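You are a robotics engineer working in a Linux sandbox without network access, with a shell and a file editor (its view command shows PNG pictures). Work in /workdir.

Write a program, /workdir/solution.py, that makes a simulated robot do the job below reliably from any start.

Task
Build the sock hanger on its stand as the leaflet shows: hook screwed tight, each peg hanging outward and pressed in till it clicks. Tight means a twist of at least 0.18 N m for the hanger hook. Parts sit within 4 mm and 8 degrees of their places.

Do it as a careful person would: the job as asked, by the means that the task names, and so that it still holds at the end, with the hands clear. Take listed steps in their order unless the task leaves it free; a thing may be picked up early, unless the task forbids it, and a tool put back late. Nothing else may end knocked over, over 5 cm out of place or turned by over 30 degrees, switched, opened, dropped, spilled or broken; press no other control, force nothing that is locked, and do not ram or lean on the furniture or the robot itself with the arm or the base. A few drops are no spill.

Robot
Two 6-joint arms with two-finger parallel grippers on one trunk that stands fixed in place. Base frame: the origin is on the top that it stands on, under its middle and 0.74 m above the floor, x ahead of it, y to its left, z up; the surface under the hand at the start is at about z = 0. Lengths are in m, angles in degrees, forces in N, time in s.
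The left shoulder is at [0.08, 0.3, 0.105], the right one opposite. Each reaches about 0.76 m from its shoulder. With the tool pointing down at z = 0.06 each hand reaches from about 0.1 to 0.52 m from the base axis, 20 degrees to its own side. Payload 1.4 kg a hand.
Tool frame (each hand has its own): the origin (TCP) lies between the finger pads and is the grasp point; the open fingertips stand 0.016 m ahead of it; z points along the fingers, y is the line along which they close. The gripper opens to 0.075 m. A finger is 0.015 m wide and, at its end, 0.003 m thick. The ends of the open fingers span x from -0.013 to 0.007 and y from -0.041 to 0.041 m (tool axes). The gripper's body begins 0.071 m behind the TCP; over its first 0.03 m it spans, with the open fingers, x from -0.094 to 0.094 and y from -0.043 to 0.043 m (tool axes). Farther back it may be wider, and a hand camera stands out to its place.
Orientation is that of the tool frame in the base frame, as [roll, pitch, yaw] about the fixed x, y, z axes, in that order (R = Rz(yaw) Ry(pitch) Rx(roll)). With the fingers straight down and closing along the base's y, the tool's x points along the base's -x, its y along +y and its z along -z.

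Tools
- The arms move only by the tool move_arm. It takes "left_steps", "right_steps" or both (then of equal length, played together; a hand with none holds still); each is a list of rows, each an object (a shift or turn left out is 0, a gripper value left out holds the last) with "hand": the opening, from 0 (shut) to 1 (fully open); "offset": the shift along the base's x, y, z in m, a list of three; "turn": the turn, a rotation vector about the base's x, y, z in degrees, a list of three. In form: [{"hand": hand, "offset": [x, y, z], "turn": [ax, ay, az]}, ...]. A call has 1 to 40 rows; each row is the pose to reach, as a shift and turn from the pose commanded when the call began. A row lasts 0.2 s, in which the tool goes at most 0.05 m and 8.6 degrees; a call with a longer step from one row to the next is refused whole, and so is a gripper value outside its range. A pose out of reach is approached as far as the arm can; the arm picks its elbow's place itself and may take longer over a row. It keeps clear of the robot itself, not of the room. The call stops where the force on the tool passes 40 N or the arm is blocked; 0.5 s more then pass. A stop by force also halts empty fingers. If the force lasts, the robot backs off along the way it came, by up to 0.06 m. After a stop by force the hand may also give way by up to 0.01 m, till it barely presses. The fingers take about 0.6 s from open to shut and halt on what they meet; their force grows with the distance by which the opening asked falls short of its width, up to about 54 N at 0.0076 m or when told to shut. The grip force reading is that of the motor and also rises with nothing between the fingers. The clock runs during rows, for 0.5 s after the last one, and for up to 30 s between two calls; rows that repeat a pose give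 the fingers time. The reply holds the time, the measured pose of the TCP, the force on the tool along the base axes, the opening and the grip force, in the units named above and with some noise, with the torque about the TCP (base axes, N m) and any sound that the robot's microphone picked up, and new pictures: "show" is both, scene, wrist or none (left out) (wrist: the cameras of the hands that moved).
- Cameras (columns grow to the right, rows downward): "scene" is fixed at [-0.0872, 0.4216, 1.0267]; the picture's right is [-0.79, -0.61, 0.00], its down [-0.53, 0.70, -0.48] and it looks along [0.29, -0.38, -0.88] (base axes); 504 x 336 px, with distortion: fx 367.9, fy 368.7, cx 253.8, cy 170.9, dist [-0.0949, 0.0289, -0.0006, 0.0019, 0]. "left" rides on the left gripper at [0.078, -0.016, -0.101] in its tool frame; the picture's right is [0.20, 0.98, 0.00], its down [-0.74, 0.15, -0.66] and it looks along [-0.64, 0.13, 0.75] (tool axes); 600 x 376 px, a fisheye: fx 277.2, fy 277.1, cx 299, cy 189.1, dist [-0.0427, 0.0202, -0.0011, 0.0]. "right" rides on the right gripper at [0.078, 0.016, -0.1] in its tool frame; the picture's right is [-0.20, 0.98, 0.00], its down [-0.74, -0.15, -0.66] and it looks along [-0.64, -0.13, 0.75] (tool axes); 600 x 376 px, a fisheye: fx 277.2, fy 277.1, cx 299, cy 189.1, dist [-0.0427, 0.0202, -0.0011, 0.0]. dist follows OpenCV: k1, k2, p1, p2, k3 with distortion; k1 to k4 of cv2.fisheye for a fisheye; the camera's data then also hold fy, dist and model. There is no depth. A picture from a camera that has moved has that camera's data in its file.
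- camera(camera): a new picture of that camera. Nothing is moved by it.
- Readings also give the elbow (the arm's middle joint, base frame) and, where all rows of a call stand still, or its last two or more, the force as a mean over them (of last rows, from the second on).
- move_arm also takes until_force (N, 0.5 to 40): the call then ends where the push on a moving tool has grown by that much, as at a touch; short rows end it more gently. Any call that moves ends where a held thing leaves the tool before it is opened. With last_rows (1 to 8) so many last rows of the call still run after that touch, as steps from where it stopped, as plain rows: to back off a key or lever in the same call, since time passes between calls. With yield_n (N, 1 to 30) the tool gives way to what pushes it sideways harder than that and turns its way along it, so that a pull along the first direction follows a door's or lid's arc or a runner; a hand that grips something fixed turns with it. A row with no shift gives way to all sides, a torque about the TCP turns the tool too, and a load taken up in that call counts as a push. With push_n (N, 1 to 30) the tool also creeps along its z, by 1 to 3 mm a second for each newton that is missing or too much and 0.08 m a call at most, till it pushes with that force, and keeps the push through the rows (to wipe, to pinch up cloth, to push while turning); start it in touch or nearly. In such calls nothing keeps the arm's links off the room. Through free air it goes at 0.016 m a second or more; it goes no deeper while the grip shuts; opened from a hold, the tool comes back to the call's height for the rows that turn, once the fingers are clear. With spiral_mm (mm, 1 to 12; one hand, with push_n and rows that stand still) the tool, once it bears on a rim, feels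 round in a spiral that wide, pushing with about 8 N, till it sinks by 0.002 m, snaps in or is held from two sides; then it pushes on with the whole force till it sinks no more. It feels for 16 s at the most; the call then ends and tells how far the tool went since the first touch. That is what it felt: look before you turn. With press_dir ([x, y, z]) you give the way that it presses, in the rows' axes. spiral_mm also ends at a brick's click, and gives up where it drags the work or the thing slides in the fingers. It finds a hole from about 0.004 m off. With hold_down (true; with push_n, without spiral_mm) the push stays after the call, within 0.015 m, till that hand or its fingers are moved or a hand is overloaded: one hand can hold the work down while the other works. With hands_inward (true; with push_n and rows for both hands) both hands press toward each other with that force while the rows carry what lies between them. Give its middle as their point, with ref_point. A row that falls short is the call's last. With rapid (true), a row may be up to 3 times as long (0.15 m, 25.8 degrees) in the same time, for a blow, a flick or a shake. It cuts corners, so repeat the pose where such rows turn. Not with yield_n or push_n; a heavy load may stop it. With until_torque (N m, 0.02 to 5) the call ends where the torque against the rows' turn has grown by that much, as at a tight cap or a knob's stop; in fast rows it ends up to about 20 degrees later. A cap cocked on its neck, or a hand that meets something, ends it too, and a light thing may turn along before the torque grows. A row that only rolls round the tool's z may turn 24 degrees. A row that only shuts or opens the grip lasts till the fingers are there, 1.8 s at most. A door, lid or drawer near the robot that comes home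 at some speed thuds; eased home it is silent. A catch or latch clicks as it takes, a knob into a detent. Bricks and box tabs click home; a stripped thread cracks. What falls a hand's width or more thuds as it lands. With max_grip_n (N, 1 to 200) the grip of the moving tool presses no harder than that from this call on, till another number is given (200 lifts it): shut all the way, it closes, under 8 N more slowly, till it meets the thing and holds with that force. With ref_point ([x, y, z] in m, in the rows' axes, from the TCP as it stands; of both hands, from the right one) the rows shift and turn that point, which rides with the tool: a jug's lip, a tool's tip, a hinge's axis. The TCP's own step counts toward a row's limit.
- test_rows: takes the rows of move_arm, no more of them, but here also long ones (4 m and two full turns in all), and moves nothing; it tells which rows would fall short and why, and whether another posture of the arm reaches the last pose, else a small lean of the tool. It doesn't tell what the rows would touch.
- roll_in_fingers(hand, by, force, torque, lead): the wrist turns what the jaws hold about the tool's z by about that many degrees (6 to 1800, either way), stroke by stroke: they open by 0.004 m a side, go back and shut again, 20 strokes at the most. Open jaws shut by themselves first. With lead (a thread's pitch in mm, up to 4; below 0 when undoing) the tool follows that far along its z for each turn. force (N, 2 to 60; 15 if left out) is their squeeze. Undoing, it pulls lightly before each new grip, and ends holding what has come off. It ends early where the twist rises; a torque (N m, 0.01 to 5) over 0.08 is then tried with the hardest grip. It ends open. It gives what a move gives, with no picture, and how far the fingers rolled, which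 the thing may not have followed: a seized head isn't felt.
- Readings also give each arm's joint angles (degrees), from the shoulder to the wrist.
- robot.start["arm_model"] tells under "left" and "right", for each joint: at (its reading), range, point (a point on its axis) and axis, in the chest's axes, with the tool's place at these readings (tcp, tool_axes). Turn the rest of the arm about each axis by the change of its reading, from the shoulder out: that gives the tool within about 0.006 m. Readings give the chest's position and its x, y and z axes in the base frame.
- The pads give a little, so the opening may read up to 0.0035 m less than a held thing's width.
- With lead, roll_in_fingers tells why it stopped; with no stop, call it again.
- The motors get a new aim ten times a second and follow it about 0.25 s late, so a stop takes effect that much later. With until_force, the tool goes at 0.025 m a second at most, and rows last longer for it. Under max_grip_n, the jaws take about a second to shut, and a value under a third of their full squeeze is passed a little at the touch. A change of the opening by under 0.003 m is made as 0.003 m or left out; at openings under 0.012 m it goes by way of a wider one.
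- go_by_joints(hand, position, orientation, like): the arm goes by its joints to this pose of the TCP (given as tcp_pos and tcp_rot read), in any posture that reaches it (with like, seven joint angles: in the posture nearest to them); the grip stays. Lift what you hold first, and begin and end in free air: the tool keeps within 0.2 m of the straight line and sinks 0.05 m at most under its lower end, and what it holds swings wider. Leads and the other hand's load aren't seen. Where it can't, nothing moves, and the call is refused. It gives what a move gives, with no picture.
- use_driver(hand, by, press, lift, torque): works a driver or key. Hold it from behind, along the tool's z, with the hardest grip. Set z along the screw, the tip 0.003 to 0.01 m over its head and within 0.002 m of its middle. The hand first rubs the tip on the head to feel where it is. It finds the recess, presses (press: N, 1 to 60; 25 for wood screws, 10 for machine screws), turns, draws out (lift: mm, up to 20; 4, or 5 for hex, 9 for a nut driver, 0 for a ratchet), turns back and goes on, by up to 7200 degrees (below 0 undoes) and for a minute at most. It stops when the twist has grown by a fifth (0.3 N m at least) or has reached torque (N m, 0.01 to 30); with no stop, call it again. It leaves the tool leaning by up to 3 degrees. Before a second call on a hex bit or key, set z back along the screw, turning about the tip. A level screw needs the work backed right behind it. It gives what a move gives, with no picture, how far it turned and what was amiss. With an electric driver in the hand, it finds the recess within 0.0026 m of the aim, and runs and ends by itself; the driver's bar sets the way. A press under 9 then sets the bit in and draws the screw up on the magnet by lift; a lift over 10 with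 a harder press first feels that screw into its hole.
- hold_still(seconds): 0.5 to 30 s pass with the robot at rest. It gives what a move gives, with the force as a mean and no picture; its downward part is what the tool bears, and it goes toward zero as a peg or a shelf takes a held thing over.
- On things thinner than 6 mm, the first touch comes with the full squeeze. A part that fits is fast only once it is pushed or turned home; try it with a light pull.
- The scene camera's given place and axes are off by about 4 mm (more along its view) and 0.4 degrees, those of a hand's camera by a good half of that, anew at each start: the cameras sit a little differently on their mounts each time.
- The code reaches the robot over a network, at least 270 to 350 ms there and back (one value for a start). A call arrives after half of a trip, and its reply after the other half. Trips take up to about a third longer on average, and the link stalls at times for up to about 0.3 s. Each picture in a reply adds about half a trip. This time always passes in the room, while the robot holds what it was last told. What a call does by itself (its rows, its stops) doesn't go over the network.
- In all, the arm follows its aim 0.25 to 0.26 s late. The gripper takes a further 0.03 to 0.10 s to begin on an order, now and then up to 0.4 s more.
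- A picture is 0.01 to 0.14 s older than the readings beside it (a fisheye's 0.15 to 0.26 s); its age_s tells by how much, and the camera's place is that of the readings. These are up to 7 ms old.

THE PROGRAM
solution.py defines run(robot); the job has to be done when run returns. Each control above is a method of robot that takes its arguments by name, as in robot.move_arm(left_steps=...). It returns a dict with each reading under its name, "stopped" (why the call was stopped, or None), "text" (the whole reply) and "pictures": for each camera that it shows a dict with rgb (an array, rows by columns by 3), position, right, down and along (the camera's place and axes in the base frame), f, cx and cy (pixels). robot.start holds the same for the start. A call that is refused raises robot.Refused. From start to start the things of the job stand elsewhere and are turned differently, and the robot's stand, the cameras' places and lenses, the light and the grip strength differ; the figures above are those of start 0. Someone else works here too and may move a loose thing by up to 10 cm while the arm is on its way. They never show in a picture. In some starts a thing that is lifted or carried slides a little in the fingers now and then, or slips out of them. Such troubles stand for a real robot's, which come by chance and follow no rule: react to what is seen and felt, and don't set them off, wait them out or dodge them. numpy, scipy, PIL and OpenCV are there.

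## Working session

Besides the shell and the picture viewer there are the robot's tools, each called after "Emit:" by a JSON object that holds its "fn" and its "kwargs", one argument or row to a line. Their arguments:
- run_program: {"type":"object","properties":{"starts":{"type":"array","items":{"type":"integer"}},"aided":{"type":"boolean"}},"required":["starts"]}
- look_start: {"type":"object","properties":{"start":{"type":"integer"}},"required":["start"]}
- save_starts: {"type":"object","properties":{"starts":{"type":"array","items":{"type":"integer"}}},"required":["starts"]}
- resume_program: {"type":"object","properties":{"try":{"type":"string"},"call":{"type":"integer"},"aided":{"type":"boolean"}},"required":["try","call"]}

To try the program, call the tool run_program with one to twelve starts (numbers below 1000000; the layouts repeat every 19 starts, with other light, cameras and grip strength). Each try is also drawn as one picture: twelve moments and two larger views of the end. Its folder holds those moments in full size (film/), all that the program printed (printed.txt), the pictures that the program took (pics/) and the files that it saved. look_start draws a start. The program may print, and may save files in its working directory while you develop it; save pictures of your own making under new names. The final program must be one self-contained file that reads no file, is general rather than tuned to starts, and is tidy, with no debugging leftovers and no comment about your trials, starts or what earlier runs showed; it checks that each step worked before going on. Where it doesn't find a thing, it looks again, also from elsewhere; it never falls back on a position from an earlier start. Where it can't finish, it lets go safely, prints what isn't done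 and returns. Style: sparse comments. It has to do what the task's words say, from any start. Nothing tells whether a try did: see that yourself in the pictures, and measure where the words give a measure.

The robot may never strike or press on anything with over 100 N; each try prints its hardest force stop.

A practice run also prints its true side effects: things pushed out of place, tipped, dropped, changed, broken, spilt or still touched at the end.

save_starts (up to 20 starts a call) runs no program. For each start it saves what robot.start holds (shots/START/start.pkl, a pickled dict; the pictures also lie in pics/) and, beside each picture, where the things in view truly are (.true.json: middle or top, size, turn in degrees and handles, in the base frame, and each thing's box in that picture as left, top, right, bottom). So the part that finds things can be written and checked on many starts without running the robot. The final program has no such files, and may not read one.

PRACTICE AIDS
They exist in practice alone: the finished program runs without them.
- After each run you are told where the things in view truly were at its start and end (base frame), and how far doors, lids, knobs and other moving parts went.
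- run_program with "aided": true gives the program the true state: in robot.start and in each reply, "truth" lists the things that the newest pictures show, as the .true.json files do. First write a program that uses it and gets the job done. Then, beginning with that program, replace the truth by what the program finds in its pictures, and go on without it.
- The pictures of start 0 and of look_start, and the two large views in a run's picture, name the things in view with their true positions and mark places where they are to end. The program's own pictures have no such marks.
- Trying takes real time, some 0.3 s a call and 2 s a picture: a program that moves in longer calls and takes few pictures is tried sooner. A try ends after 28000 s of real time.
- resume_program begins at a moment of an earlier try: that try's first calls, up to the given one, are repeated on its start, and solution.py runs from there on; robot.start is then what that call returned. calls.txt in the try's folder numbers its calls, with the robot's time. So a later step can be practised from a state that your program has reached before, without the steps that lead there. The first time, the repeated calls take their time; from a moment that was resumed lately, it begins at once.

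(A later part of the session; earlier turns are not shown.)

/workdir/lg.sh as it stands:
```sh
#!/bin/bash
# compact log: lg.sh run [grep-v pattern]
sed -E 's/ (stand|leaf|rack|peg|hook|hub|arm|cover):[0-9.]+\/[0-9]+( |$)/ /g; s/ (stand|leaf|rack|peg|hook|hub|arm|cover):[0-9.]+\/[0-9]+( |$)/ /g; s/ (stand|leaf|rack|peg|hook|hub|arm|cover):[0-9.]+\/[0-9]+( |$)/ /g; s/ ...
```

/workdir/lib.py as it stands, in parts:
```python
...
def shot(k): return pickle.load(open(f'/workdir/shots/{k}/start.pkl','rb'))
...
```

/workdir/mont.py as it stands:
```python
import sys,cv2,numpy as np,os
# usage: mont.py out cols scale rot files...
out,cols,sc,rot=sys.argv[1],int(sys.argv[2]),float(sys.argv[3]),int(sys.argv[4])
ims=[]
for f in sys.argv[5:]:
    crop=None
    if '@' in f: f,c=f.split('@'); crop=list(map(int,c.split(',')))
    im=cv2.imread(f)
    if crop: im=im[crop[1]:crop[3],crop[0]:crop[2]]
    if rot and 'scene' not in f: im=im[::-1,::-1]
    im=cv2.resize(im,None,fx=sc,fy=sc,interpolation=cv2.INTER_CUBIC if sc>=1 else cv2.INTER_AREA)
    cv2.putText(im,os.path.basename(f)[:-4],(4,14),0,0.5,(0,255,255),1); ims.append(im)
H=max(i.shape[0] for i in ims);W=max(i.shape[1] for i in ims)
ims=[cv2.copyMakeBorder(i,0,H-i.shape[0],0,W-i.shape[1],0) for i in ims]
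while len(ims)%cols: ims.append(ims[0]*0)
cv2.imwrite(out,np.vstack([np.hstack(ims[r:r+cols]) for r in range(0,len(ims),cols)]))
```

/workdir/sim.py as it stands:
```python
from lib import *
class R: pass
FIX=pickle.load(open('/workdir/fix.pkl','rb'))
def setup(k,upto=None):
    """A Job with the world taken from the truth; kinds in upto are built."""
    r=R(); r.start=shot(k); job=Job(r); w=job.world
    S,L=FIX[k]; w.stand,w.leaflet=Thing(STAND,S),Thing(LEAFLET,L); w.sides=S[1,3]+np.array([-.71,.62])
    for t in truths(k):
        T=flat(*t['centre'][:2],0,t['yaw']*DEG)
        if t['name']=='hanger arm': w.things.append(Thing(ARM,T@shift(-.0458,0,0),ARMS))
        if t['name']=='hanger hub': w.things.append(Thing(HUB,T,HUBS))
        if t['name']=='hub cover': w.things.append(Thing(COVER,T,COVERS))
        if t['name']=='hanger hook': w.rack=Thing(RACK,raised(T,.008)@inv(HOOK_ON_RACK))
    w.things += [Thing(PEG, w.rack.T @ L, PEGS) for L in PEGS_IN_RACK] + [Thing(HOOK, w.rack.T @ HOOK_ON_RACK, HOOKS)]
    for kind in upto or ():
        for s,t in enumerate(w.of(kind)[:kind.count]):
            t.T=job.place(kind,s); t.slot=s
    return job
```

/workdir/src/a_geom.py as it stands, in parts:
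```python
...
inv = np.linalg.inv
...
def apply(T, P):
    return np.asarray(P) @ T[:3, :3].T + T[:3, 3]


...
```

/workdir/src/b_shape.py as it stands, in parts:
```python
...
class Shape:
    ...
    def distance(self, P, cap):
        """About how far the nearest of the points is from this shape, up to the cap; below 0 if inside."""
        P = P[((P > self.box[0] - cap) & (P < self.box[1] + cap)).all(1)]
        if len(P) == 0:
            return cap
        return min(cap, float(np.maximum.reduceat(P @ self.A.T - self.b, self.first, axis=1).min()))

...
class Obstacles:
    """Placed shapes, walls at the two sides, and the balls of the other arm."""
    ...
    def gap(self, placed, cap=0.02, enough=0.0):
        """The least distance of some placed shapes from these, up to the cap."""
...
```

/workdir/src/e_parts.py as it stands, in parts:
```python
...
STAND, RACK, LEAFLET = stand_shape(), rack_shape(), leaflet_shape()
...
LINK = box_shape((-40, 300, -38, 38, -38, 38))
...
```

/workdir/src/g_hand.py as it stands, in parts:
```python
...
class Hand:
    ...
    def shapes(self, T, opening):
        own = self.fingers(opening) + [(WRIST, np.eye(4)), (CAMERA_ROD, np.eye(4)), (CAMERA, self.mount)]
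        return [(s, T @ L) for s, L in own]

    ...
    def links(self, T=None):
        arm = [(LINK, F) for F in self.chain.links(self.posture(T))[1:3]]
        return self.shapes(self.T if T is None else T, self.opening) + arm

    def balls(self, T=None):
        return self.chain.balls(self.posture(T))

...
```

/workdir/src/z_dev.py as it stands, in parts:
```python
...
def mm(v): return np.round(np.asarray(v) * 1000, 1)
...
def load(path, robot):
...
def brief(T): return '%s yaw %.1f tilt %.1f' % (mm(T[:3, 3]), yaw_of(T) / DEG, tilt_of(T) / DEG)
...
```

View /workdir/runs/023_start51/film.png

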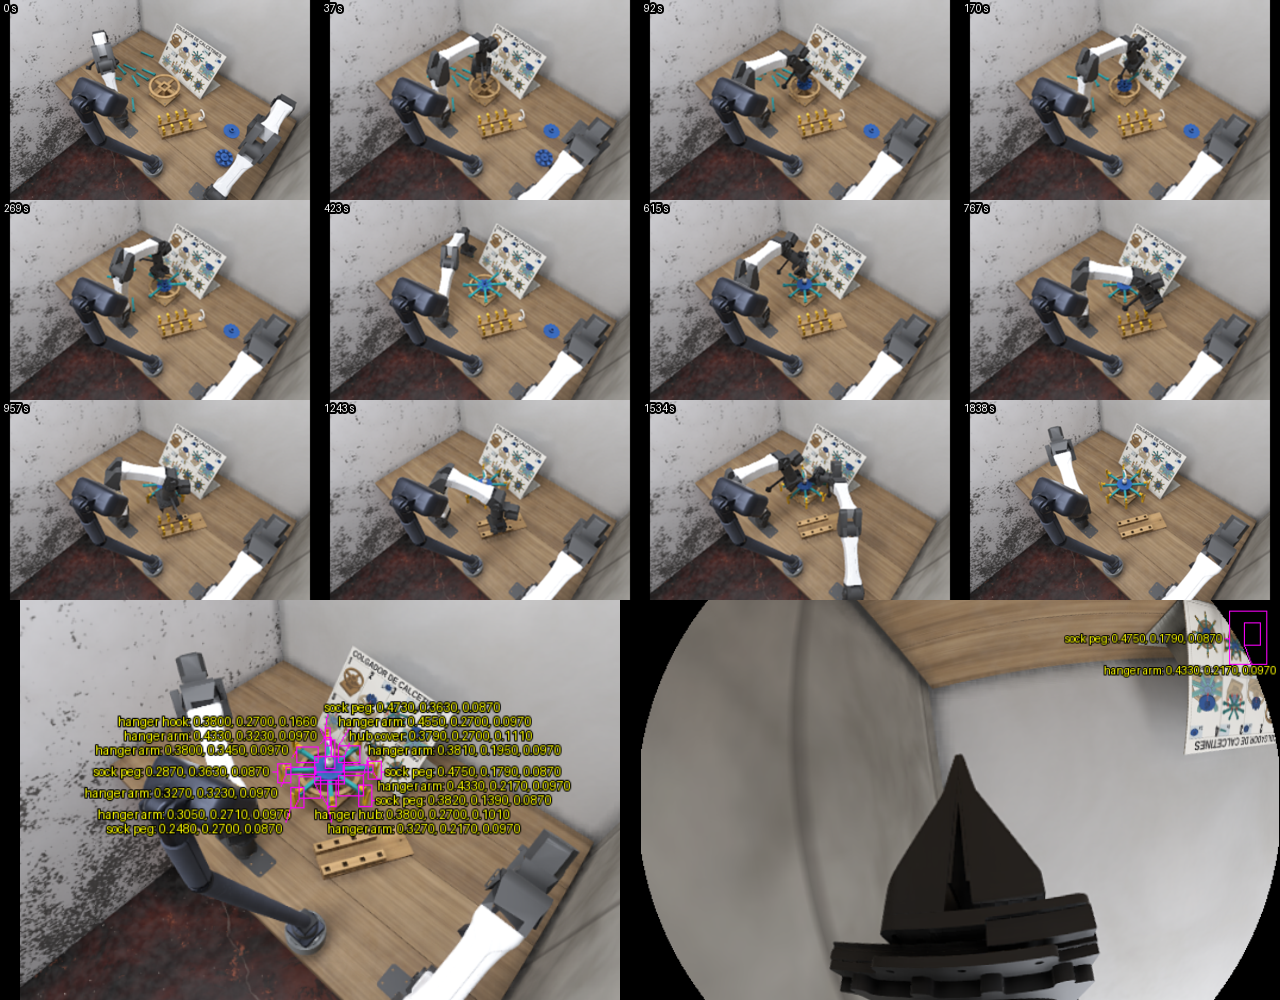

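```bash
cd /workdir; for r in 023_start47 023_start51; do echo == $r; grep -n "Setback\|LOSE\|SLID\|CHECKPOINT\|RELAY\|PRESS\|stopped:\|ADD" runs/$r/printed.txt | cut -c1-220 | head -90; done
```

```text
== 023_start47
1:[0] CHECKPOINT finding the parts real 0s sim 0.0
2:[1]    ADD arm [262.4 153.5   0.3] yaw 128.4 tilt 0.1 sure 0.70 
3:[1]    ADD arm [387.9 211.9  -0. ] yaw 88.4 tilt 0.2 sure 0.65 
4:[1]    ADD arm [425.6 184.6   0.1] yaw 78.8 tilt 0.2 sure 0.66 
5:[1]    ADD arm [321.5 227.2   0.2] yaw 72.3 tilt 0.1 sure 0.61 
6:[1]    ADD arm [542.5 477.1  -0.2] yaw -104.8 tilt 0.1 sure 0.50 
7:[4]    ADD cover [ 270.2 -415.9    0.1] yaw -1.7 tilt 0.1 sure 0.88 
8:[4]    ADD cover [ 426.7 -425.    -0.3] yaw 8.0 tilt 0.1 sure 0.93 
9:[4]    ADD arm [442.3 276.2   0. ] yaw -99.8 tilt 0.1 sure 0.76 
10:[4]    ADD arm [390.9 303.7  -0.2] yaw -92.0 tilt 0.2 sure 0.76 
11:[4]    ADD arm [545.5 477.2   0. ] yaw -106.0 tilt 0.0 sure 0.77 
12:[4]    ADD arm [434.7 439.9   0. ] yaw -123.3 tilt 0.1 sure 0.85 
13:[4]    ADD arm [347.6 315.2   0.1] yaw -105.7 tilt 0.0 sure 0.72 
14:[4]    ADD arm [243.  440.5   0.2] yaw -102.0 tilt 0.0 sure 0.67 
15:[7]    ADD hub [ 265.8 -411.     0. ] yaw 19.4 tilt 0.1 sure 0.56 
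16:[7]    ADD arm [158.9 266.   -0.4] yaw 86.2 tilt 0.2 sure 0.39 
18:[13]    ADD hub [ 267.6 -412.5   -0.1] yaw 22.5 tilt 0.0 sure 0.49 
22:[17]    ADD arm [159.6 362.6  -0.1] yaw -90.0 tilt 0.1 sure 0.80 
23:[17]    ADD arm [241.5 439.5   0.2] yaw -102.2 tilt 0.1 sure 0.78 
26:[19] CHECKPOINT placing  hub(s) real 103s sim 69.3
76:[45] CHECKPOINT placing  arm(s) real 231s sim 133.0
167:[130] PLAN arm [233.9 189.4   7.5] left [12, 0, 2]/180/40 slot 2 RELAY [268.  145.7   0. ] yaw -160.0 tilt 0.0
169:Setback: the arm lies otherwise than it seemed.
170:[131] PLAN arm [233.5 189.3   7.5] left [0, 0, -2]/0/20 slot 2 RELAY [212.9 239.7   0. ] yaw -120.0 tilt 0.0
192:[163] PLAN arm [159.6 316.8   7.2] left [0, 0, -2]/180/-10 slot 6 RELAY [217.  224.9   0. ] yaw 80.0 tilt 0.0
194:Setback: the arm is not where it was.
195:[165] LOSE arm [159.6 362.6  -0.1] yaw -90.0 tilt 0.1
197:[166]    ADD arm [220.8 418.9  -0.4] yaw -76.3 tilt 0.1 sure 0.70 
213:[184] CHECKPOINT placing  cover(s) real 976s sim 491.7
231:[202] CHECKPOINT placing  hook(s) real 1076s sim 533.5
246:[216] CHECKPOINT tightening the hook real 1152s sim 565.2
305:[274]     move_arm stopped: stopped in row 11 (right hand): the torque grew by the amount asked; the commanded pose is now the measured one ['stopped in row 11 (right hand): the torque grew by the amount asked; the c
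311:[282] CHECKPOINT placing  peg(s) real 1757s sim 783.7
371:[341]    SLID [-0.5  0.3 -0.3 -1.5  1.   0.9] 0.47
387:Setback: the right hand does not get to its place.
390:Setback: the peg is not where it was.
391:[366] LOSE peg [ 423.7 -114.1   51.2] yaw 0.0 tilt 2.1
394:[369]    ADD peg [ 411.4 -107.    51.7] yaw -169.5 tilt 0.1 sure 0.82 
397:Setback: the peg is not where it was.
398:[370] LOSE peg [ 411.4 -107.    51.7] yaw -169.5 tilt 0.1
401:[372]    ADD peg [ 405.3 -119.6   52.6] yaw 176.2 tilt 10.8 sure 0.65 askew
404:Setback: the peg is not where it was.
405:[373] LOSE peg [ 405.3 -119.6   52.6] yaw 176.2 tilt 10.8
410:[378]    ADD peg [ 406.6 -108.4   51.7] yaw -178.6 tilt 8.3 sure 0.67 askew
413:Setback: the peg is not where it was.
414:[379] LOSE peg [ 406.6 -108.4   51.7] yaw -178.6 tilt 8.3
419:[384]    ADD peg [ 405.8 -107.6   52.9] yaw -176.3 tilt 9.9 sure 0.68 askew
422:Setback: the peg is not where it was.
423:[385] LOSE peg [ 405.8 -107.6   52.9] yaw -176.3 tilt 9.9
426:[387]    ADD peg [ 405.3 -119.7   51.9] yaw 175.6 tilt 11.7 sure 0.65 askew
429:Setback: the peg is not where it was.
430:[388] LOSE peg [ 405.3 -119.7   51.9] yaw 175.6 tilt 11.7
433:[390]    ADD peg [ 404.6 -120.2   53. ] yaw 177.0 tilt 13.7 sure 0.65 askew
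436:Setback: the peg is not where it was.
437:[391] LOSE peg [ 404.6 -120.2   53. ] yaw 177.0 tilt 13.7
440:[393]    ADD peg [ 405.6 -120.3   51.6] yaw 175.1 tilt 12.0 sure 0.63 askew
443:Setback: the peg is not where it was.
444:[394] LOSE peg [ 405.6 -120.3   51.6] yaw 175.1 tilt 12.0
445:[395] CHECKPOINT end real 2436s sim 1110.7
== 023_start51
1:[0] CHECKPOINT finding the parts real 0s sim 0.0
2:[1]    ADD hub [ 269.6 -236.    -0.1] yaw 41.7 tilt 0.1 sure 0.71 
3:[1]    ADD cover [ 439.9 -182.4   -0.1] yaw -9.2 tilt 0.2 sure 0.91 
4:[1]    ADD arm [388.7 520.9  -0.1] yaw -86.4 tilt 0.1 sure 0.68 
5:[1]    ADD arm [441.7 518.6  -0.1] yaw -79.7 tilt 0.1 sure 0.65 
6:[1]    ADD arm [218.2 385.    0.3] yaw -128.4 tilt 0.0 sure 0.67 
7:[1]    ADD arm [385.6 650.6   0.1] yaw -81.4 tilt 0.2 sure 0.68 
8:[1]    ADD arm [349.1 527.2   0.1] yaw -110.8 tilt 0.1 sure 0.71 
9:[1]    ADD arm [347.6 678.8   0.1] yaw -100.2 tilt 0.1 sure 0.72 
10:[1]    ADD arm [558.9 658.6  -0.1] yaw -76.5 tilt 0.1 sure 0.59 
11:[4]    ADD arm [388.2 519.5  -0.1] yaw -86.2 tilt 0.1 sure 0.67 
12:[4]    ADD arm [440.8 517.1   0.1] yaw -79.3 tilt 0.0 sure 0.66 
13:[4]    ADD arm [385.9 651.7  -0. ] yaw -82.3 tilt 0.0 sure 0.67 
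14:[4]    ADD arm [561.8 656.6  -0.2] yaw -78.7 tilt 0.0 sure 0.59 
15:[6]    ADD arm [387.9 519.7  -0. ] yaw -85.9 tilt 0.1 sure 0.68 
16:[6]    ADD arm [440.2 521.8  -0.1] yaw -78.6 tilt 0.1 sure 0.64 
17:[6]    ADD arm [217.2 383.6  -0. ] yaw -128.1 tilt 0.1 sure 0.63 
18:[6]    ADD arm [396.5 559.3   0.2] yaw 94.5 tilt 0.1 sure 0.50 
19:[6]    ADD arm [580.7 565.1   0.1] yaw 102.5 tilt 0.0 sure 0.51 
20:[9]    ADD arm [218.9 386.    0. ] yaw -128.0 tilt 0.2 sure 0.57 
22:[12]    ADD arm [387.4 524.3   0.1] yaw -84.9 tilt 0.5 sure 0.93 
23:[12]    ADD arm [441.7 523.4  -0.4] yaw -78.7 tilt 0.1 sure 0.91 
24:[12]    ADD arm [384.  656.4  -0.1] yaw -80.7 tilt 0.1 sure 0.92 
25:[12]    ADD arm [563.5 662.5  -0.1] yaw -78.3 tilt 0.3 sure 0.85 
27:[13]    ADD arm [217.5 386.4   0.2] yaw -128.0 tilt 0.1 sure 0.91 
28:[13]    ADD arm [233.1 651.1   0. ] yaw -63.5 tilt 0.0 sure 0.86 
33:[18] CHECKPOINT placing  hub(s) real 98s sim 61.4
83:[46] CHECKPOINT placing  arm(s) real 241s sim 134.0
199:[159] PLAN arm [572.8 617.7   7.3] left [0, 0, -2]/0/5 slot 6 RELAY [424.2 515.    0. ] yaw 0.0 tilt 0.0
221:[191] CHECKPOINT placing  cover(s) real 1025s sim 470.4
241:[209] CHECKPOINT placing  hook(s) real 1128s sim 510.0
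256:[225] CHECKPOINT tightening the hook real 1216s sim 545.7
312:[286]     move_arm stopped: stopped in row 7 (left hand): the torque grew by the amount asked; the commanded pose is now the measured one ['stopped in row 7 (left hand): the torque grew by the amount asked; the comma
321:[297] CHECKPOINT placing  peg(s) real 1799s sim 758.1
535:[486] CHECKPOINT pressing  peg(s) in real 3015s sim 1273.7
536:[486] PRESS left {0: '[0, 0, 0]/270/10', 5: '[0, 0, 0]/300/20', 6: '[0, 0, 0]/270/20', 7: '[0, 0, 0]/270/10'} hold [ -9.8 -39.  119.5] 75 60
548:[501]     move_arm stopped: None ['heard: snap']
551:[503] PRESSED 5 True
559:[511]     move_arm stopped: None ['heard: snap']
562:[513] PRESSED 6 True
569:[521]     move_arm stopped: None ['heard: snap']
572:[523] PRESSED 7 True
579:[530]     move_arm stopped: None ['heard: snap']
582:[532] PRESSED 0 True
583:[534] PRESS right {2: '[0, 0, 0]/180/40', 3: '[0, 0, 0]/150/40', 4: '[0, 0, 0]/90/50'} hold [-18.3  34.  121.2] -62 50
593:[548] PRESSED 2 False
601:[558] PRESSED 3 False
607:[566] PRESSED 4 False
608:Setback: a peg did not click.
609:[568] PRESS right {2: '[0, 0, 0]/210/40', 3: '[0, 0, 0]/180/40', 4: '[0, 0, 0]/120/60'} hold [-18.5  33.2 121.1] -61 50
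619:[581] PRESSED 2 False
628:[591] PRESSED 3 False
634:[598] PRESSED 4 False
635:Setback: a peg did not click.
636:[600] PRESS left {1: '[0, 0, 0]/150/20', 2: '[0, 0, 0]/120/40'} hold [ 28.5 -24.9 117.5] 106 70
647:[614]     move_arm stopped: None ['heard: snap']
650:[616] PRESSED 1 True
656:[622] PRESSED 2 False
657:Setback: a peg did not click.
658:[624] PRESS right {2: '[0, 0, 0]/210/40', 4: '[0, 0, 0]/90/60'} hold [-12.1  35.9 121.1] -73 50
667:[637] PRESSED 2 False
673:[645] PRESSED 4 False
674:Setback: a peg did not click.
675:[647] PRESS right {2: '[0, 0, 0]/240/50', 4: '[0, 0, 0]/120/60'} hold [-12.   35.5 121.1] -73 50
682:[656] PRESSED 2 False
688:[662] PRESSED 4 False
689:Setback: a peg did not click.
690:[664] PRESS left {4: '[0, 0, 0]/300/50'} hold [-27.1 -30.6 119.5] 47 60
694:Setback: a place is out of reach.
695:[670] PRESS left {3: '[0, 0, 0]/120/20'} hold [-38.3  -0.4 117.7] 32 70
705:[683]     move_arm stopped: None ['heard: snap']
708:[685] PRESSED 3 True
709:[687] PRESS left {4: '[0, 0, 0]/300/30'} hold [-27.6 -27.3 117.7] 77 70
719:[700]     move_arm stopped: None ['heard: snap']
722:[702] PRESSED 4 True
723:[704] PRESS left {2: '[0, 0, 0]/150/40'} hold [ 28.5 -26.1 117.6] 106 70
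733:[716]     move_arm stopped: None ['heard: snap']
736:[718] PRESSED 2 True
737:[720] CHECKPOINT straightening the hanger real 4748s sim 1809.3
750:[730] CHECKPOINT end real 4799s sim 1837.9
```

```bash
cd /workdir; ./lg.sh 023_start47 | sed -n 311,398p | cut -c1-230
```

```text
[282] CHECKPOINT placing peg(s) real 1757s sim 783.7
[282] PLAN peg [ 256.6 -231.4 42. ] right [3, 0, 2]/180/25 slot 2 
[283] look right eye [-0.2 -0.2 0.6 -0. -0. 0. ] 0.3s
[285] look right eye [ 0.2 -0. -0.2 0. 0. 0.2] peg:0.68/266[ 0.3 -0.1 -0.1 0. 0. -0. ] 0.4s
[287] took peg [ 0.2 0. -0.3 -0. -0.1 0. ] open 11.2
[289] look right eye [ 0.4 -0.1 -0.6 0. 0. -0.1] arm:0.83/176 *peg:0.68/241[ 0.1 -0.3 0. 0.1 -1. -0.3] 0.6s
[289] part off [ 2.5 -0.7 25.8 0. 0.9 0.9] tip 25.8 F [-0.8 -1.4 -1.8] M [0.03 0.03 0.01] lag [ 0.7 0.4 -0.3]
[290] look right eye [ 0. 0.1 0. 0. -0. -0.1] arm:0.84/176 *peg:0.67/241[ 0.1 -0.3 -0. 0.1 -1. -0.3] 0.6s
[290] part off [ 0.8 -1.3 18.9 -0.1 0.1 0.3] tip 18.9 F [0.9 0. 0.2] M [0.01 0.04 0.05] lag [ 0.3 1. -1.1]
[294] look right eye [ 0.1 0.3 0.3 -0.1 0. -0.1] arm:0.83/176 *peg:0.65/241[ 0. -0.3 -0. 0.1 -0.9 -0.3] 0.4s
[294] part off [-0.1 0.3 6.4 -0. -0.3 -0.3] tip 6.4 F [0.5 0.6 0.7] M [-0.04 -0.01 -0.01] lag [0.6 1. 0.5]
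[295] look right eye [-0.2 0. -0.2 0. -0. -0. ] arm:0.84/175 *peg:0.66/241[ 0.1 -0.3 -0. 0.1 -1. -0.3] 0.7s
[295] part off [-0. 0.3 3.5 -0.1 0. -0.4] tip 3.5 F [0.4 1.3 2.9] M [ 0. 0.02 -0.04] lag [-0.3 1.2 -1.4]
[298] look right eye [-0. 0. -0. -0. -0.1 0. ] arm:0.74/12 peg:0.71/325[-0.2 -0.4 -0.5 0. 0.6 1.1] 0.4s
[298] released peg [306.6 -16.2 105.9] yaw -135.8 tilt 0.6
[298] HOME? peg 2 [-1.3 0.6 2.3 0. 0.6 -0.3] True
[298] PLAN peg [ 303.9 -305.4 42. ] right [0, 0, 0]/90/25 slot 3 
[299] look right eye [-0.1 0.4 0.7 0.1 -0.1 -0. ] 0.3s
[301] look right eye [-0.1 -0.3 -0.1 0. -0. 0. ] peg:0.73/324[ 0.2 0.2 -0. 0. -0. -0.2] 0.3s
[304] took peg [ 0. 0. 0.4 0. -0.1 0. ] open 18.4
[306] look right eye [-0.1 0.2 0.1 0.1 -0.1 -0. ] arm:0.74/168 *peg:0.57/314[-0.2 0.1 -0.2 -0.2 -0.3 0.1] 0.5s
[306] part off [ 0.1 -0.7 25.8 0.1 0.2 0. ] tip 25.8 F [-1.5 -1.7 -1.9] M [0.01 0. 0.02] lag [ 1.1 -0.6 -0.3]
[307] look right eye [ 0.1 0.1 -0. 0. -0. -0. ] arm:0.75/160 *peg:0.55/312[-0.3 0. -0.3 -0.2 -0.4 0.1] 0.6s
[307] part off [-0. -0.8 18.2 -0.1 0.1 -0. ] tip 18.2 F [1. 1.2 0.3] M [ 0. 0. -0.04] lag [ 0.4 -0.1 -0.3]
[310] look right eye [ 0.3 0.2 0. -0. 0. -0.1] arm:0.78/163 *peg:0.56/305[-0.3 0. -0.2 -0.1 -0.4 0.1] 0.6s
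[310] part off [-0.4 -1.3 6.3 -0.1 -0. -0.3] tip 6.3 F [0.8 1.4 0.3] M [-0.01 0.02 -0.02] lag [ 1. 0.2 -0.1]
[311] look right eye [ 0.1 0.3 -0.2 -0. 0. -0.1] arm:0.76/175 *peg:0.56/301[-0.4 0. -0.2 -0.1 -0.2 0.1] 0.6s
[311] part off [-0.4 -1.5 3.4 -0.1 -0. -0.4] tip 3.4 F [0.8 1.2 1.9] M [0. 0.06 0. ] lag [ 0.1 0.4 -2.3]
[314] look right eye [-0. -0. 0.1 0.1 -0. -0. ] arm:0.75/161 peg:0.67/377[-0.3 -1. 0.4 0.1 0.3 0.1] 0.7s
[314] released peg [392. -52.9 106. ] yaw -89.5 tilt 0.3
[314] HOME? peg 3 [-0.4 -0.4 3.1 0.1 0.3 -0.7] True
[314] PLAN peg [ 206.3 -229.7 42.1] right [3, 0, 2]/180/25 slot 1 
[315] look right eye [-0.3 -0.3 0.2 -0. 0. 0. ] 0.3s
[317] look right eye [-0.1 0.1 0.4 -0. -0. 0. ] peg:0.66/267[ 0.8 -0.5 -0. 0. -0. 0.5] 0.3s
[319] took peg [-0.3 0. 0.7 -0. -0.2 0. ] open 11.2
[321] look right eye [ 0.8 1.2 -0.6 -0. -0. -0.3] cover:0.60/94 *peg:0.67/238[-0.2 -0.2 -0.5 0. -0.9 -0.2] 0.6s
[321] part off [ 1. -2.8 24.9 0.4 0.9 -0.2] tip 24.9 F [0.4 3.9 1.1] M [-0.02 -0.01 0.05] lag [1.2 0.9 0.6]
[322] look right eye [-0.1 -0.4 0.3 0.1 0.1 0.1] cover:0.68/88 *peg:0.62/238[-0.2 -0.2 -0.5 0.1 -0.9 -0.2] 0.6s
[322] part off [ 0.6 -1.6 14.5 0.2 0. -0.1] tip 14.5 F [0.8 2.5 0.6] M [-0.03 -0.02 -0.04] lag [1.2 1. 2.6]
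[326] look right eye [-0.3 -0.3 0.1 -0. -0. 0. ] cover:0.68/81 *peg:0.62/236[-0.2 -0.1 -0.4 0.1 -0.8 -0.2] 0.9s
[326] part off [-0.1 -0.3 7.9 0.1 -0.5 0.2] tip 7.9 F [0.4 2. 0.3] M [-0.01 0. 0.03] lag [0.5 0.4 0.8]
[327] look right eye [-0.2 -0.2 -0.1 -0. -0. 0. ] cover:0.71/76 *peg:0.65/236[-0.2 -0.1 -0.4 0.1 -0.8 -0.3] 0.5s
[327] part off [-0.1 -0.2 3.8 -0.2 -0.1 0.3] tip 3.8 F [1.1 2.4 2.8] M [-0.05 -0.04 0.02] lag [-0.5 0.3 -0.6]
[330] look right eye [-0.1 -0.1 -0. 0. 0. 0. ] cover:0.70/121 peg:0.70/325[ 0.3 -0.2 0.4 0.1 1. 0.4] 0.5s
[330] released peg [271.6 67.2 106.9] yaw -178.4 tilt 1.0
[330] HOME? peg 1 [-0.2 -0.4 3.2 0.1 1. 1.3] True
[330] PLAN peg [ 353.5 -307. 41.9] right [0, 0, 0]/90/35 slot 4 
[331] look right eye [ 0.3 0.4 0.9 0.1 -0.1 0. ] 0.3s
[333] look right eye [-0.1 -0.1 -0. -0. 0.1 0. ] peg:0.69/330[-0. -0.3 -0. 0. -0. -0.2] 0.3s
[335] took peg [-0.4 0. -0.2 -0. 0. -0. ] open 18.4
[337] look right eye [ 0.2 -0.1 -1. 0.1 -0. -0.2] arm:0.78/16 *peg:0.55/326[ 0.2 -0.3 0.4 1.1 -0.4 -0.8] 0.5s
[337] part off [ 4.5 -1.3 24.7 0.3 -1.4 0.1] tip 24.7 F [-3.2 -1.9 -2. ] M [-0.01 0.03 0.02] lag [ 0.8 -1.2 -0.3]
[338] look right eye [-0.4 0.6 -0.1 0.1 -0. 0. ] arm:0.85/19 *peg:0.48/326[ 0.4 -0.4 0.2 0.9 0.2 -0.6] 0.5s
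[338] part off [-0.1 -0.3 18.3 -0.3 0.1 0.1] tip 18.3 F [-0.5 -0.9 -0.1] M [-0.01 0.03 -0.03] lag [ 0.2 -0.8 -0.2]
[339] look right eye [-0. -0.2 -0. 0.1 -0. 0. ] arm:0.61/8 *peg:0.48/326[ 0.4 -0.4 0.2 0.9 -0.1 -0.6] 0.4s
[339] part off [ 0.2 0.4 13.3 0.9 -0.2 -1.7] tip 13.3 F [1.7 0.5 2.5] M [-0.01 0.09 -0.05] lag [-5.1 -0.6 -3.1]
[339] wiggle
[340] look right eye [ 0.1 0.2 0.1 -0. 0. -0. ] arm:0.80/11 *peg:0.46/326[ 0.3 -0.4 0.1 0.9 0. -0.7] 0.5s
[340] part off [-1.1 3.4 13.3 1.2 -0.1 -0.2] tip 13.3 F [-0.6 -0.8 -0.1] M [ 0. -0.02 -0.01] lag [-5.8 -0.6 -3. ]
[340] wiggle
[341] SLID [-0.5 0.3 -0.3 -1.5 1. 0.9] 0.47
[341] look right eye [ 0.2 -0.8 -0. 0.1 -0. 0. ] arm:0.80/181 *peg:0.47/315[-0.4 0.1 -0.1 0.4 0.2 -0.2] 0.7s
[341] part off [ 0.1 -1.6 6.5 0.8 -0.4 -0.3] tip 6.5 F [-0.7 -0.9 -0.5] M [0.03 0.01 0.01] lag [-0.2 0.6 0.7]
[342] look right eye [ 0.1 -0.3 0. 0.1 0. 0. ] arm:0.81/181 *peg:0.49/316[-0.3 0.2 0.1 0.3 0.3 -0.2] 0.4s
[342] part off [-0.1 -1.1 3.5 -0.3 -0.3 -0.6] tip 3.5 F [-2. -1.7 -0.8] M [ 0.01 -0.01 0.02] lag [-0.4 -0.2 -2. ]
[345] look right eye [ 0. -0.4 0.2 -0. -0.1 0.1] arm:0.83/26 peg:0.64/379[-0.6 -1.1 0.1 0.3 -0.1 0.8] 0.8s
[345] released peg [478. -15.5 106.5] yaw -42.4 tilt 0.3
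[345] HOME? peg 4 [-0.3 -0.8 2.7 0.3 -0.1 -0.1] True
[345] PLAN peg [ 356.1 -235.2 41.8] right [0, 0, 0]/90/55 slot 5 
[346] look right eye [ 0.2 0.8 0.6 -0.2 0.2 -0.1] arm:0.67/90 0.7s
[348] look right eye [ 0.1 -0.2 0.3 -0.1 -0.1 -0.1] peg:0.72/143[ 0.2 -0.5 -0.1 0. 0. -0.5] 0.5s
[350] took peg [ 0. 0. -0.4 -0. 0.1 -0. ] open 18.4
[352] look right eye [-0.7 0.9 0.2 0.3 0. 0.2] arm:0.71/148 *peg:0.52/286[-0.2 0.4 0.3 0.1 0.7 -0.2] 0.9s
[352] part off [-1.3 3.2 31.4 0. 0. -0. ] tip 31.2 F [-9.2 -4.8 -3.3] M [ 0.03 -0.03 0. ] lag [-5.8 1. -2.3]
[353] look right eye [ 0.1 0.1 -0.1 0.1 -0.1 0. ] arm:0.73/144 *peg:0.53/267[-0.2 0.4 0.3 0.1 0.7 -0.1] 0.6s
[353] part off [-5.2 5.1 24.5 1. 0.8 0.4] tip 23.9 F [1.2 0.2 2.3] M [-0.02 0.07 -0.01] lag [-8.8 4.5 0.1]
Setback: the right hand does not get to its place.
[360] look right eye [ 0.4 0.2 -0.4 0.1 0. -0.2] arm:0.82/86 *peg:0.57/289[-0.2 0.4 0.3 0.1 0.5 -0.4] 0.6s
[366] look right eye [-0.1 0.6 -0.1 0.1 0.1 0.1] arm:0.86/137 arm:0.97/33 peg:0.02/301[-1.3 0.2 -0. 0. 0.2 -0.1] 0.6s
Setback: the peg is not where it was.
[366] LOSE peg [ 423.7 -114.1 51.2] yaw 0.0 tilt 2.1
[367] look right eye [-0.1 -0.2 -0. 0. 0. -0. ] arm:0.82/93 arm:0.97/40 2.7s
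[368] look right eye [ 0.4 -0.2 -0.2 0.1 -0.2 -0.1] arm:0.90/107 arm:0.90/64 0.6s
[369] ADD peg [ 411.4 -107. 51.7] yaw -169.5 tilt 0.1 sure 0.82 
[369] PLAN peg [ 399.6 -109.2 33.3] right [0, 0, 0]/270/35 slot 0 
[370] look right eye [ 0. 0.4 -0.6 -0.1 0.1 -0.1] arm:0.65/72 peg:0.13/325[-0.8 0.7 0. 0. 0. -1.5] 0.9s
Setback: the peg is not where it was.
[370] LOSE peg [ 411.4 -107. 51.7] yaw -169.5 tilt 0.1
```

```bash
cd /workdir; ./lg.sh 023_start51 | sed -n 583,737p | grep -v "look\|HOME" | cut -c1-200
```

```text
[534] PRESS right {2: '[0, 0, 0]/180/40', 3: '[0, 0, 0]/150/40', 4: '[0, 0, 0]/90/50'} hold [-18.3 34. 121.2] -62 50
[538] bear left depth 8.0 miss [ 4. -0.7 -0.1] F [0.1 0. 3.1]
[539] bear left depth 19.6 miss [11.5 -4.4 -1.7] F [1.4 0.5 7.5]
[544] bear right depth 8.0 miss [ 0.9 1.3 -0.7] F [0.7 3.4 4.4]
[545] bear right depth 16.2 miss [ 1.1 1.3 -1.2] F [-0.3 0.7 5.1]
[546] bear right depth 28.2 miss [ 2.4 4.6 -2.1] F [ 0. 1.5 11.3]
[548] PRESSED 2 False
[553] bear right depth 8.0 miss [ 0.8 1.2 -0.8] F [2.6 4.8 5. ]
[554] bear right depth 15.2 miss [ 1.4 2.1 -1.6] F [2.1 2.4 6.5]
[555] bear right depth 25.7 miss [ 1.7 4.1 -2.3] F [1.2 1.6 8.6]
[556] bear right depth 37.7 miss [ 4.4 6.9 -3. ] F [0.4 0. 7.9]
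[558] PRESSED 3 False
[563] bear right depth 8.0 miss [2. 3.2 0.1] F [4.1 5. 2.9]
[564] bear right depth 20.0 miss [ 2.9 5.8 -3. ] F [-6. -8.3 -2.1]
[566] PRESSED 4 False
Setback: a peg did not click.
[568] PRESS right {2: '[0, 0, 0]/210/40', 3: '[0, 0, 0]/180/40', 4: '[0, 0, 0]/120/60'} hold [-18.5 33.2 121.1] -61 50
[571] bear left depth 8.0 miss [ 6.2 -1.3 -0.7] F [3.5 2.7 5. ]
[576] bear right depth 8.0 miss [ 0.7 2.5 -0.8] F [1.3 5.4 4.6]
[577] bear right depth 15.8 miss [ 0.6 3. -1.3] F [2.5 3.5 6.5]
[578] bear right depth 26.8 miss [ 1.1 4.6 -1.7] F [ 0.1 -0.2 5.7]
[579] bear right depth 38.8 miss [ 2. 7.3 -2.9] F [-0.6 -2.5 7.7]
[581] PRESSED 2 False
[585] bear right depth 8.0 miss [-0.4 -0. -0.6] F [4.4 5.4 3.9]
[586] bear right depth 17.2 miss [-0.9 0.3 -1.6] F [1.9 3.5 6.1]
[587] bear right depth 29.2 miss [-1.1 1.7 -2.7] F [ 1.4 -0.7 7.9]
[588] bear right depth 41.2 miss [ 0.1 2.1 -3.7] F [ 4.1 1.2 10.6]
[589] bear right depth 53.2 miss [ 1.3 4.4 -5.2] F [ -6.8 -10.2 8.9]
[591] PRESSED 3 False
[595] bear right depth 8.0 miss [ 2.8 3. -0.3] F [2.2 2.6 1.9]
[596] bear right depth 20.0 miss [ 4.7 6. -1.2] F [2. 2. 3.7]
[598] PRESSED 4 False
Setback: a peg did not click.
[600] PRESS left {1: '[0, 0, 0]/150/20', 2: '[0, 0, 0]/120/40'} hold [ 28.5 -24.9 117.5] 106 70
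[604] bear right depth 8.0 miss [ 1.1 2. -0.6] F [5.6 6.5 2.3]
[605] bear right depth 20.0 miss [ 2.1 4.1 -1.7] F [4.9 5.5 2.7]
[606] bear right depth 32.0 miss [ 4.2 7.4 -3.1] F [-1.3 -0.4 3.5]
[610] bear left depth 8.0 miss [-0.8 -0. -0.8] F [-1.5 0.6 7.1]
[611] bear left depth 13.1 miss [-1. -0.3 -1.4] F [-0.8 1.6 13.8]
[612] bear left depth 17.3 miss [-1.5 -0.5 -1.6] F [-3.2 1. 12.2]
[613] bear left depth 23.7 miss [-1.7 -0.5 -3.9] F [-4. 2.9 17.2]
[614] move_arm stopped: None ['heard: snap']
[614] bear left depth 29.9 miss [-2.1 -0.8 -5.4] F [-5.8 0.6 21.6]
[616] PRESSED 1 True
[619] bear left depth 8.0 miss [ 1.5 -2.3 -0.5] F [-1.4 1.7 3.1]
[620] bear left depth 19.6 miss [ 4.4 -4.3 -1.4] F [-3.8 1.4 9.3]
[622] PRESSED 2 False
Setback: a peg did not click.
[624] PRESS right {2: '[0, 0, 0]/210/40', 4: '[0, 0, 0]/90/60'} hold [-12.1 35.9 121.1] -73 50
[628] bear left depth 8.0 miss [ 3.2 -3.5 -0.6] F [3.1 1.8 4.6]
[633] bear right depth 8.0 miss [ 0.3 1.5 -0.5] F [-0.4 -0.5 2.6]
[634] bear right depth 20.0 miss [ 0.3 2.2 -1.5] F [-0.4 1.5 6.1]
[635] bear right depth 32.0 miss [ 0.7 5.7 -2.1] F [0.9 1.1 7.4]
[637] PRESSED 2 False
[642] bear right depth 8.0 miss [ 1.7 3.2 -0.1] F [3. 4.5 1.6]
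[643] bear right depth 20.0 miss [ 4. 5.5 -1.9] F [0.8 1.6 2.4]
[645] PRESSED 4 False
Setback: a peg did not click.
[647] PRESS right {2: '[0, 0, 0]/240/50', 4: '[0, 0, 0]/120/60'} hold [-12. 35.5 121.1] -73 50
[650] bear left depth 8.0 miss [ 4.9 -3.9 -0.7] F [3.3 2. 5.2]
[654] bear right depth 8.0 miss [ 2.8 5.3 -0.6] F [1.6 3.3 2. ]
[656] PRESSED 2 False
[659] bear right depth 8.0 miss [2.5 3.2 0.1] F [4. 2.9 2. ]
[660] bear right depth 20.0 miss [ 3.3 5.8 -1.6] F [6.2 6.8 4.2]
[662] PRESSED 4 False
Setback: a peg did not click.
[664] PRESS left {4: '[0, 0, 0]/300/50'} hold [-27.1 -30.6 119.5] 47 60
[668] bear right depth 8.0 miss [ 0.5 3.6 -0.2] F [-0.8 -1.9 1.8]
[669] bear right depth 20.0 miss [ 2.5 8.3 -1.1] F [1.1 1.1 3.5]
Setback: a place is out of reach.
[670] PRESS left {3: '[0, 0, 0]/120/20'} hold [-38.3 -0.4 117.7] 32 70
[673] bear right depth 8.0 miss [-0.7 3.1 0.1] F [2.4 8.8 1.4]
[674] bear right depth 20.0 miss [ 0.8 6. -1.2] F [-0.7 -0.5 2.5]
[679] bear left depth 8.0 miss [ 1.6 -1.3 -0.7] F [ 1.9 -1.5 5.5]
[680] bear left depth 14.5 miss [ 1.6 -1.4 -1.3] F [ 0.4 -0.1 7.9]
[681] bear left depth 22.8 miss [ 1.6 -1.6 -2. ] F [0.1 0.4 9.8]
[682] bear left depth 33.3 miss [ 1.6 -1.9 -3.1] F [-1.6 1.1 15.2]
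[683] move_arm stopped: None ['heard: snap']
[683] bear left depth 43.2 miss [ 1.5 -1.3 -4.6] F [-4. 1.3 17.7]
[685] PRESSED 3 True
[687] PRESS left {4: '[0, 0, 0]/300/30'} hold [-27.6 -27.3 117.7] 77 70
[690] bear right depth 8.0 miss [-0.1 2. 0.1] F [ 0.7 -0.2 1. ]
[691] bear right depth 20.0 miss [ 1.7 5.8 -1. ] F [0.9 0.4 3.9]
[696] bear left depth 8.0 miss [1. 0.4 0.3] F [ 3.9 -0.7 3. ]
[697] bear left depth 20.0 miss [ 0.7 -1.2 -0.8] F [-3.4 1.4 5.6]
[698] bear left depth 32.0 miss [ 0.2 -2. -1.8] F [ 4.4 1.8 12.5]
[699] bear left depth 43.5 miss [ 0.6 -2.4 -3.1] F [ 0. 1.5 14.5]
[700] move_arm stopped: None ['heard: snap']
[700] bear left depth 55.5 miss [ 0.5 -2.6 -5.7] F [-1.3 2.6 19.7]
[702] PRESSED 4 True
[704] PRESS left {2: '[0, 0, 0]/150/40'} hold [ 28.5 -26.1 117.6] 106 70
[707] bear right depth 8.0 miss [ 1.4 2.1 -1.1] F [1.8 1.1 1.7]
[708] bear right depth 20.0 miss [ 2.2 5.7 -2.1] F [-3.5 -4.2 0.1]
[712] bear left depth 8.0 miss [ 2.1 -1.7 -0.6] F [-1.9 -3.8 7.6]
[713] bear left depth 12.7 miss [ 2.4 -1.9 -1.1] F [-3.2 -0.6 8. ]
[714] bear left depth 19.9 miss [ 2.6 -2.4 -1.8] F [-4.9 0.3 12.7]
[715] bear left depth 27.0 miss [ 3.2 -2.8 -3.7] F [-6. 0.1 15.3]
[716] move_arm stopped: None ['heard: snap']
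[716] bear left depth 34.9 miss [ 4.1 -3.6 -6.2] F [-7.5 0.3 17.3]
[718] PRESSED 2 True
[720] CHECKPOINT straightening the hanger real 4748s sim 1809.3
```

```bash
cd /workdir; sed -n 350,368p runs/023_start47/calls.txt | cut -c1-300; ls runs/023_start47; python3 - <<'E'
import pickle,numpy as np
for n in (352,353,360,366):
    d=pickle.load(open('/workdir/runs/023_start47/ov/%04d.pkl'%n,'rb')); print(n,np.round(np.degrees(d[3]),1),np.round(d[5][:3,3]*1000))
E
python3 mont.py v/a.png 2 0.55 0 runs/023_start47/ov/0352_right.jpg runs/023_start47/ov/0353_right.jpg runs/023_start47/ov/0360_right.jpg runs/023_start47/ov/0366_right.jpg
```

```text
350 950.1 s move_arm
351 951.7 s move_arm
352 958.5 s move_arm
353 960.6 s move_arm
354 962.3 s move_arm
355 963.3 s move_arm
356 964.3 s move_arm
357 965.3 s move_arm
358 966.3 s move_arm
359 967.5 s move_arm
360 973.2 s move_arm
361 974.9 s move_arm
362 975.9 s move_arm
363 977.6 s move_arm
364 978.6 s move_arm
365 980.1 s move_arm
366 981.9 s move_arm
367 982.8 s camera
368 989.0 s move_arm
calls.txt
ck_0000.pkl
ck_0019.pkl
ck_0045.pkl
ck_0184.pkl
ck_0202.pkl
ck_0216.pkl
ck_0282.pkl
ck_0395.pkl
film
film.png
ov
pics
printed.txt
solution.py
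352 [ 31.1  46.7  43.7  48.8  49.8 -55.4] [520.  70. 159.]
353 [ 30.9  46.2  46.6  46.6  48.3 -55.5] [518.  72. 151.]
360 [ 11.7  16.4 102.3  40.1  39.8 -77.1] [ 438. -120.   91.]
366 [ 11.5  16.3 101.4  40.3  39.1 -76.1] [ 440. -118.   96.]
```

View /workdir/v/a.png

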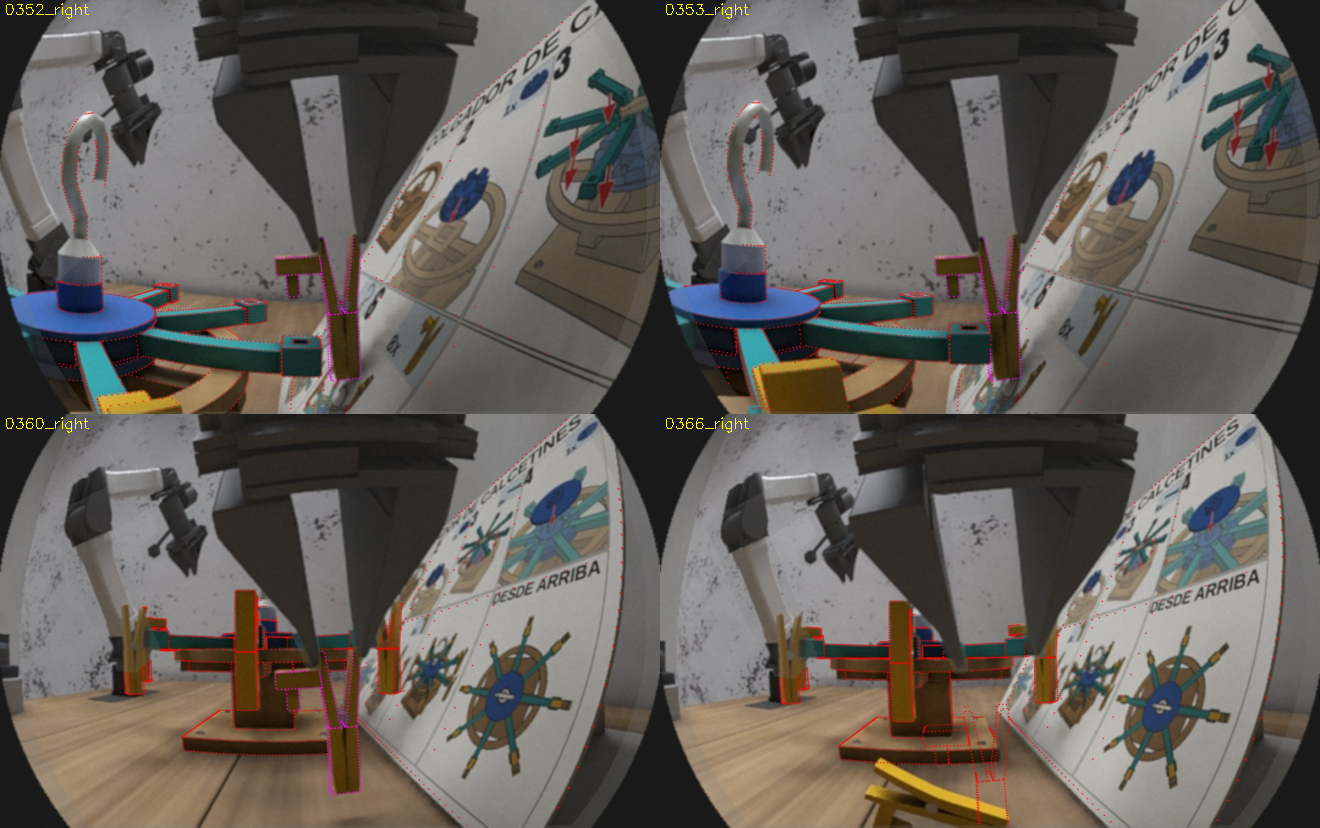

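```bash
cd /workdir; cat t28.py | head -20; cat > t51.py <<'E'
from sim import *
exec(open('/workdir/src/z_dev.py').read())
r=R(); r.start=shot(9)
job=load('runs/023_start47/ck_0395.pkl',r); w=job.world; h=job.hands[1]
print('leaflet',brief(w.leaflet.T),'stand',brief(w.stand.T))
for n in (346,352,353,360):
    d=pickle.load(open('/workdir/runs/023_start47/ov/%04d.pkl'%n,'rb'))
    T=d[6]@inv(d[1]); L=[x for x in d[8] if x[0]=='leaf'][0]
    print(n,brief(T),'leaf',brief(L[1]),L[3:5])
    for s,X in h.shapes(T,d[2]): print('   ',mm(Obstacles([(LEAFLET,L[1])]).gap([(s,X)],.05,-1)),end='')
    print('  links',[mm(Obstacles([(LEAFLET,L[1])]).gap([(LINK,F)],.05,-1)) for F in h.chain.links(d[3])[1:]])
    B=h.chain.balls(d[3]); print(np.round([1000*(LEAFLET.distance(apply(inv(L[1]),b[None,:3]),.2)-b[3]) for b in B[10:]]))
E
python3 t51.py
```

```text
from dev import *
class R: pass
r=R(); r.start=shot(2)
job=load('runs/014_start2/ck_0091.pkl',r); w=job.world
for t in w.fixtures()+w.things: print(thing_name(t),mm(t.middle()),round(yaw_of(t.T)/DEG),round(t.sure,2))
leaflet [500.3  26.2   0.1] yaw 0.0 tilt 0.2 stand [391.   66.7   0. ] yaw -0.2 tilt 0.0
346 [ 344.7 -239.9  117.1] yaw -171.7 tilt 125.5 leaf [501.   27.1  -0.1] yaw -0.1 tilt 0.3 (0.6336789667515316, 213)
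    50.0    50.0    50.0    50.0    50.0    50.0    50.0  links [np.float64(50.0), np.float64(50.0), np.float64(50.0), np.float64(50.0)]
[156. 158. 157. 144. 159. 163. 168. 189. 189. 191. 191. 190. 192. 183. 190. 184.]
352 [523.8  60.8 161.6] yaw -71.7 tilt 123.5 leaf [501.   27.1  -0. ] yaw -0.0 tilt 0.3 (0.5903178163663076, 83)
    44.1    27.6    47.2    28.3    30.0    20.6    33.5  links [np.float64(50.0), np.float64(50.0), np.float64(-58.3), np.float64(-56.0)]
[156. 158. 157. 139.  83. 106.  99. 152.  67. 108.  27.  47.  69.  75.  19.  46.]
353 [521.   62.7 154. ] yaw -71.2 tilt 122.7 leaf [501.   27.1  -0.1] yaw -0.1 tilt 0.3 (0.5332711768010253, 82)
    48.3    27.2    47.1    26.4    28.3    20.0    29.0  links [np.float64(50.0), np.float64(50.0), np.float64(-62.2), np.float64(-54.4)]
[156. 158. 157. 134.  77. 101.  95. 150.  64. 105.  24.  42.  64.  73.  17.  44.]
360 [ 441.6 -127.9   95.8] yaw -77.6 tilt 124.3 leaf [501.   27.2  -0. ] yaw -0.1 tilt 0.3 (0.3770368645977782, 168)
    50.0    50.0    50.0    50.0    50.0    50.0    50.0  links [np.float64(50.0), np.float64(50.0), np.float64(-8.8), np.float64(2.7)]
[156. 158. 157. 144.  98. 140. 137. 189. 102. 151.  66.  93. 112. 118.  59.  88.]
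```

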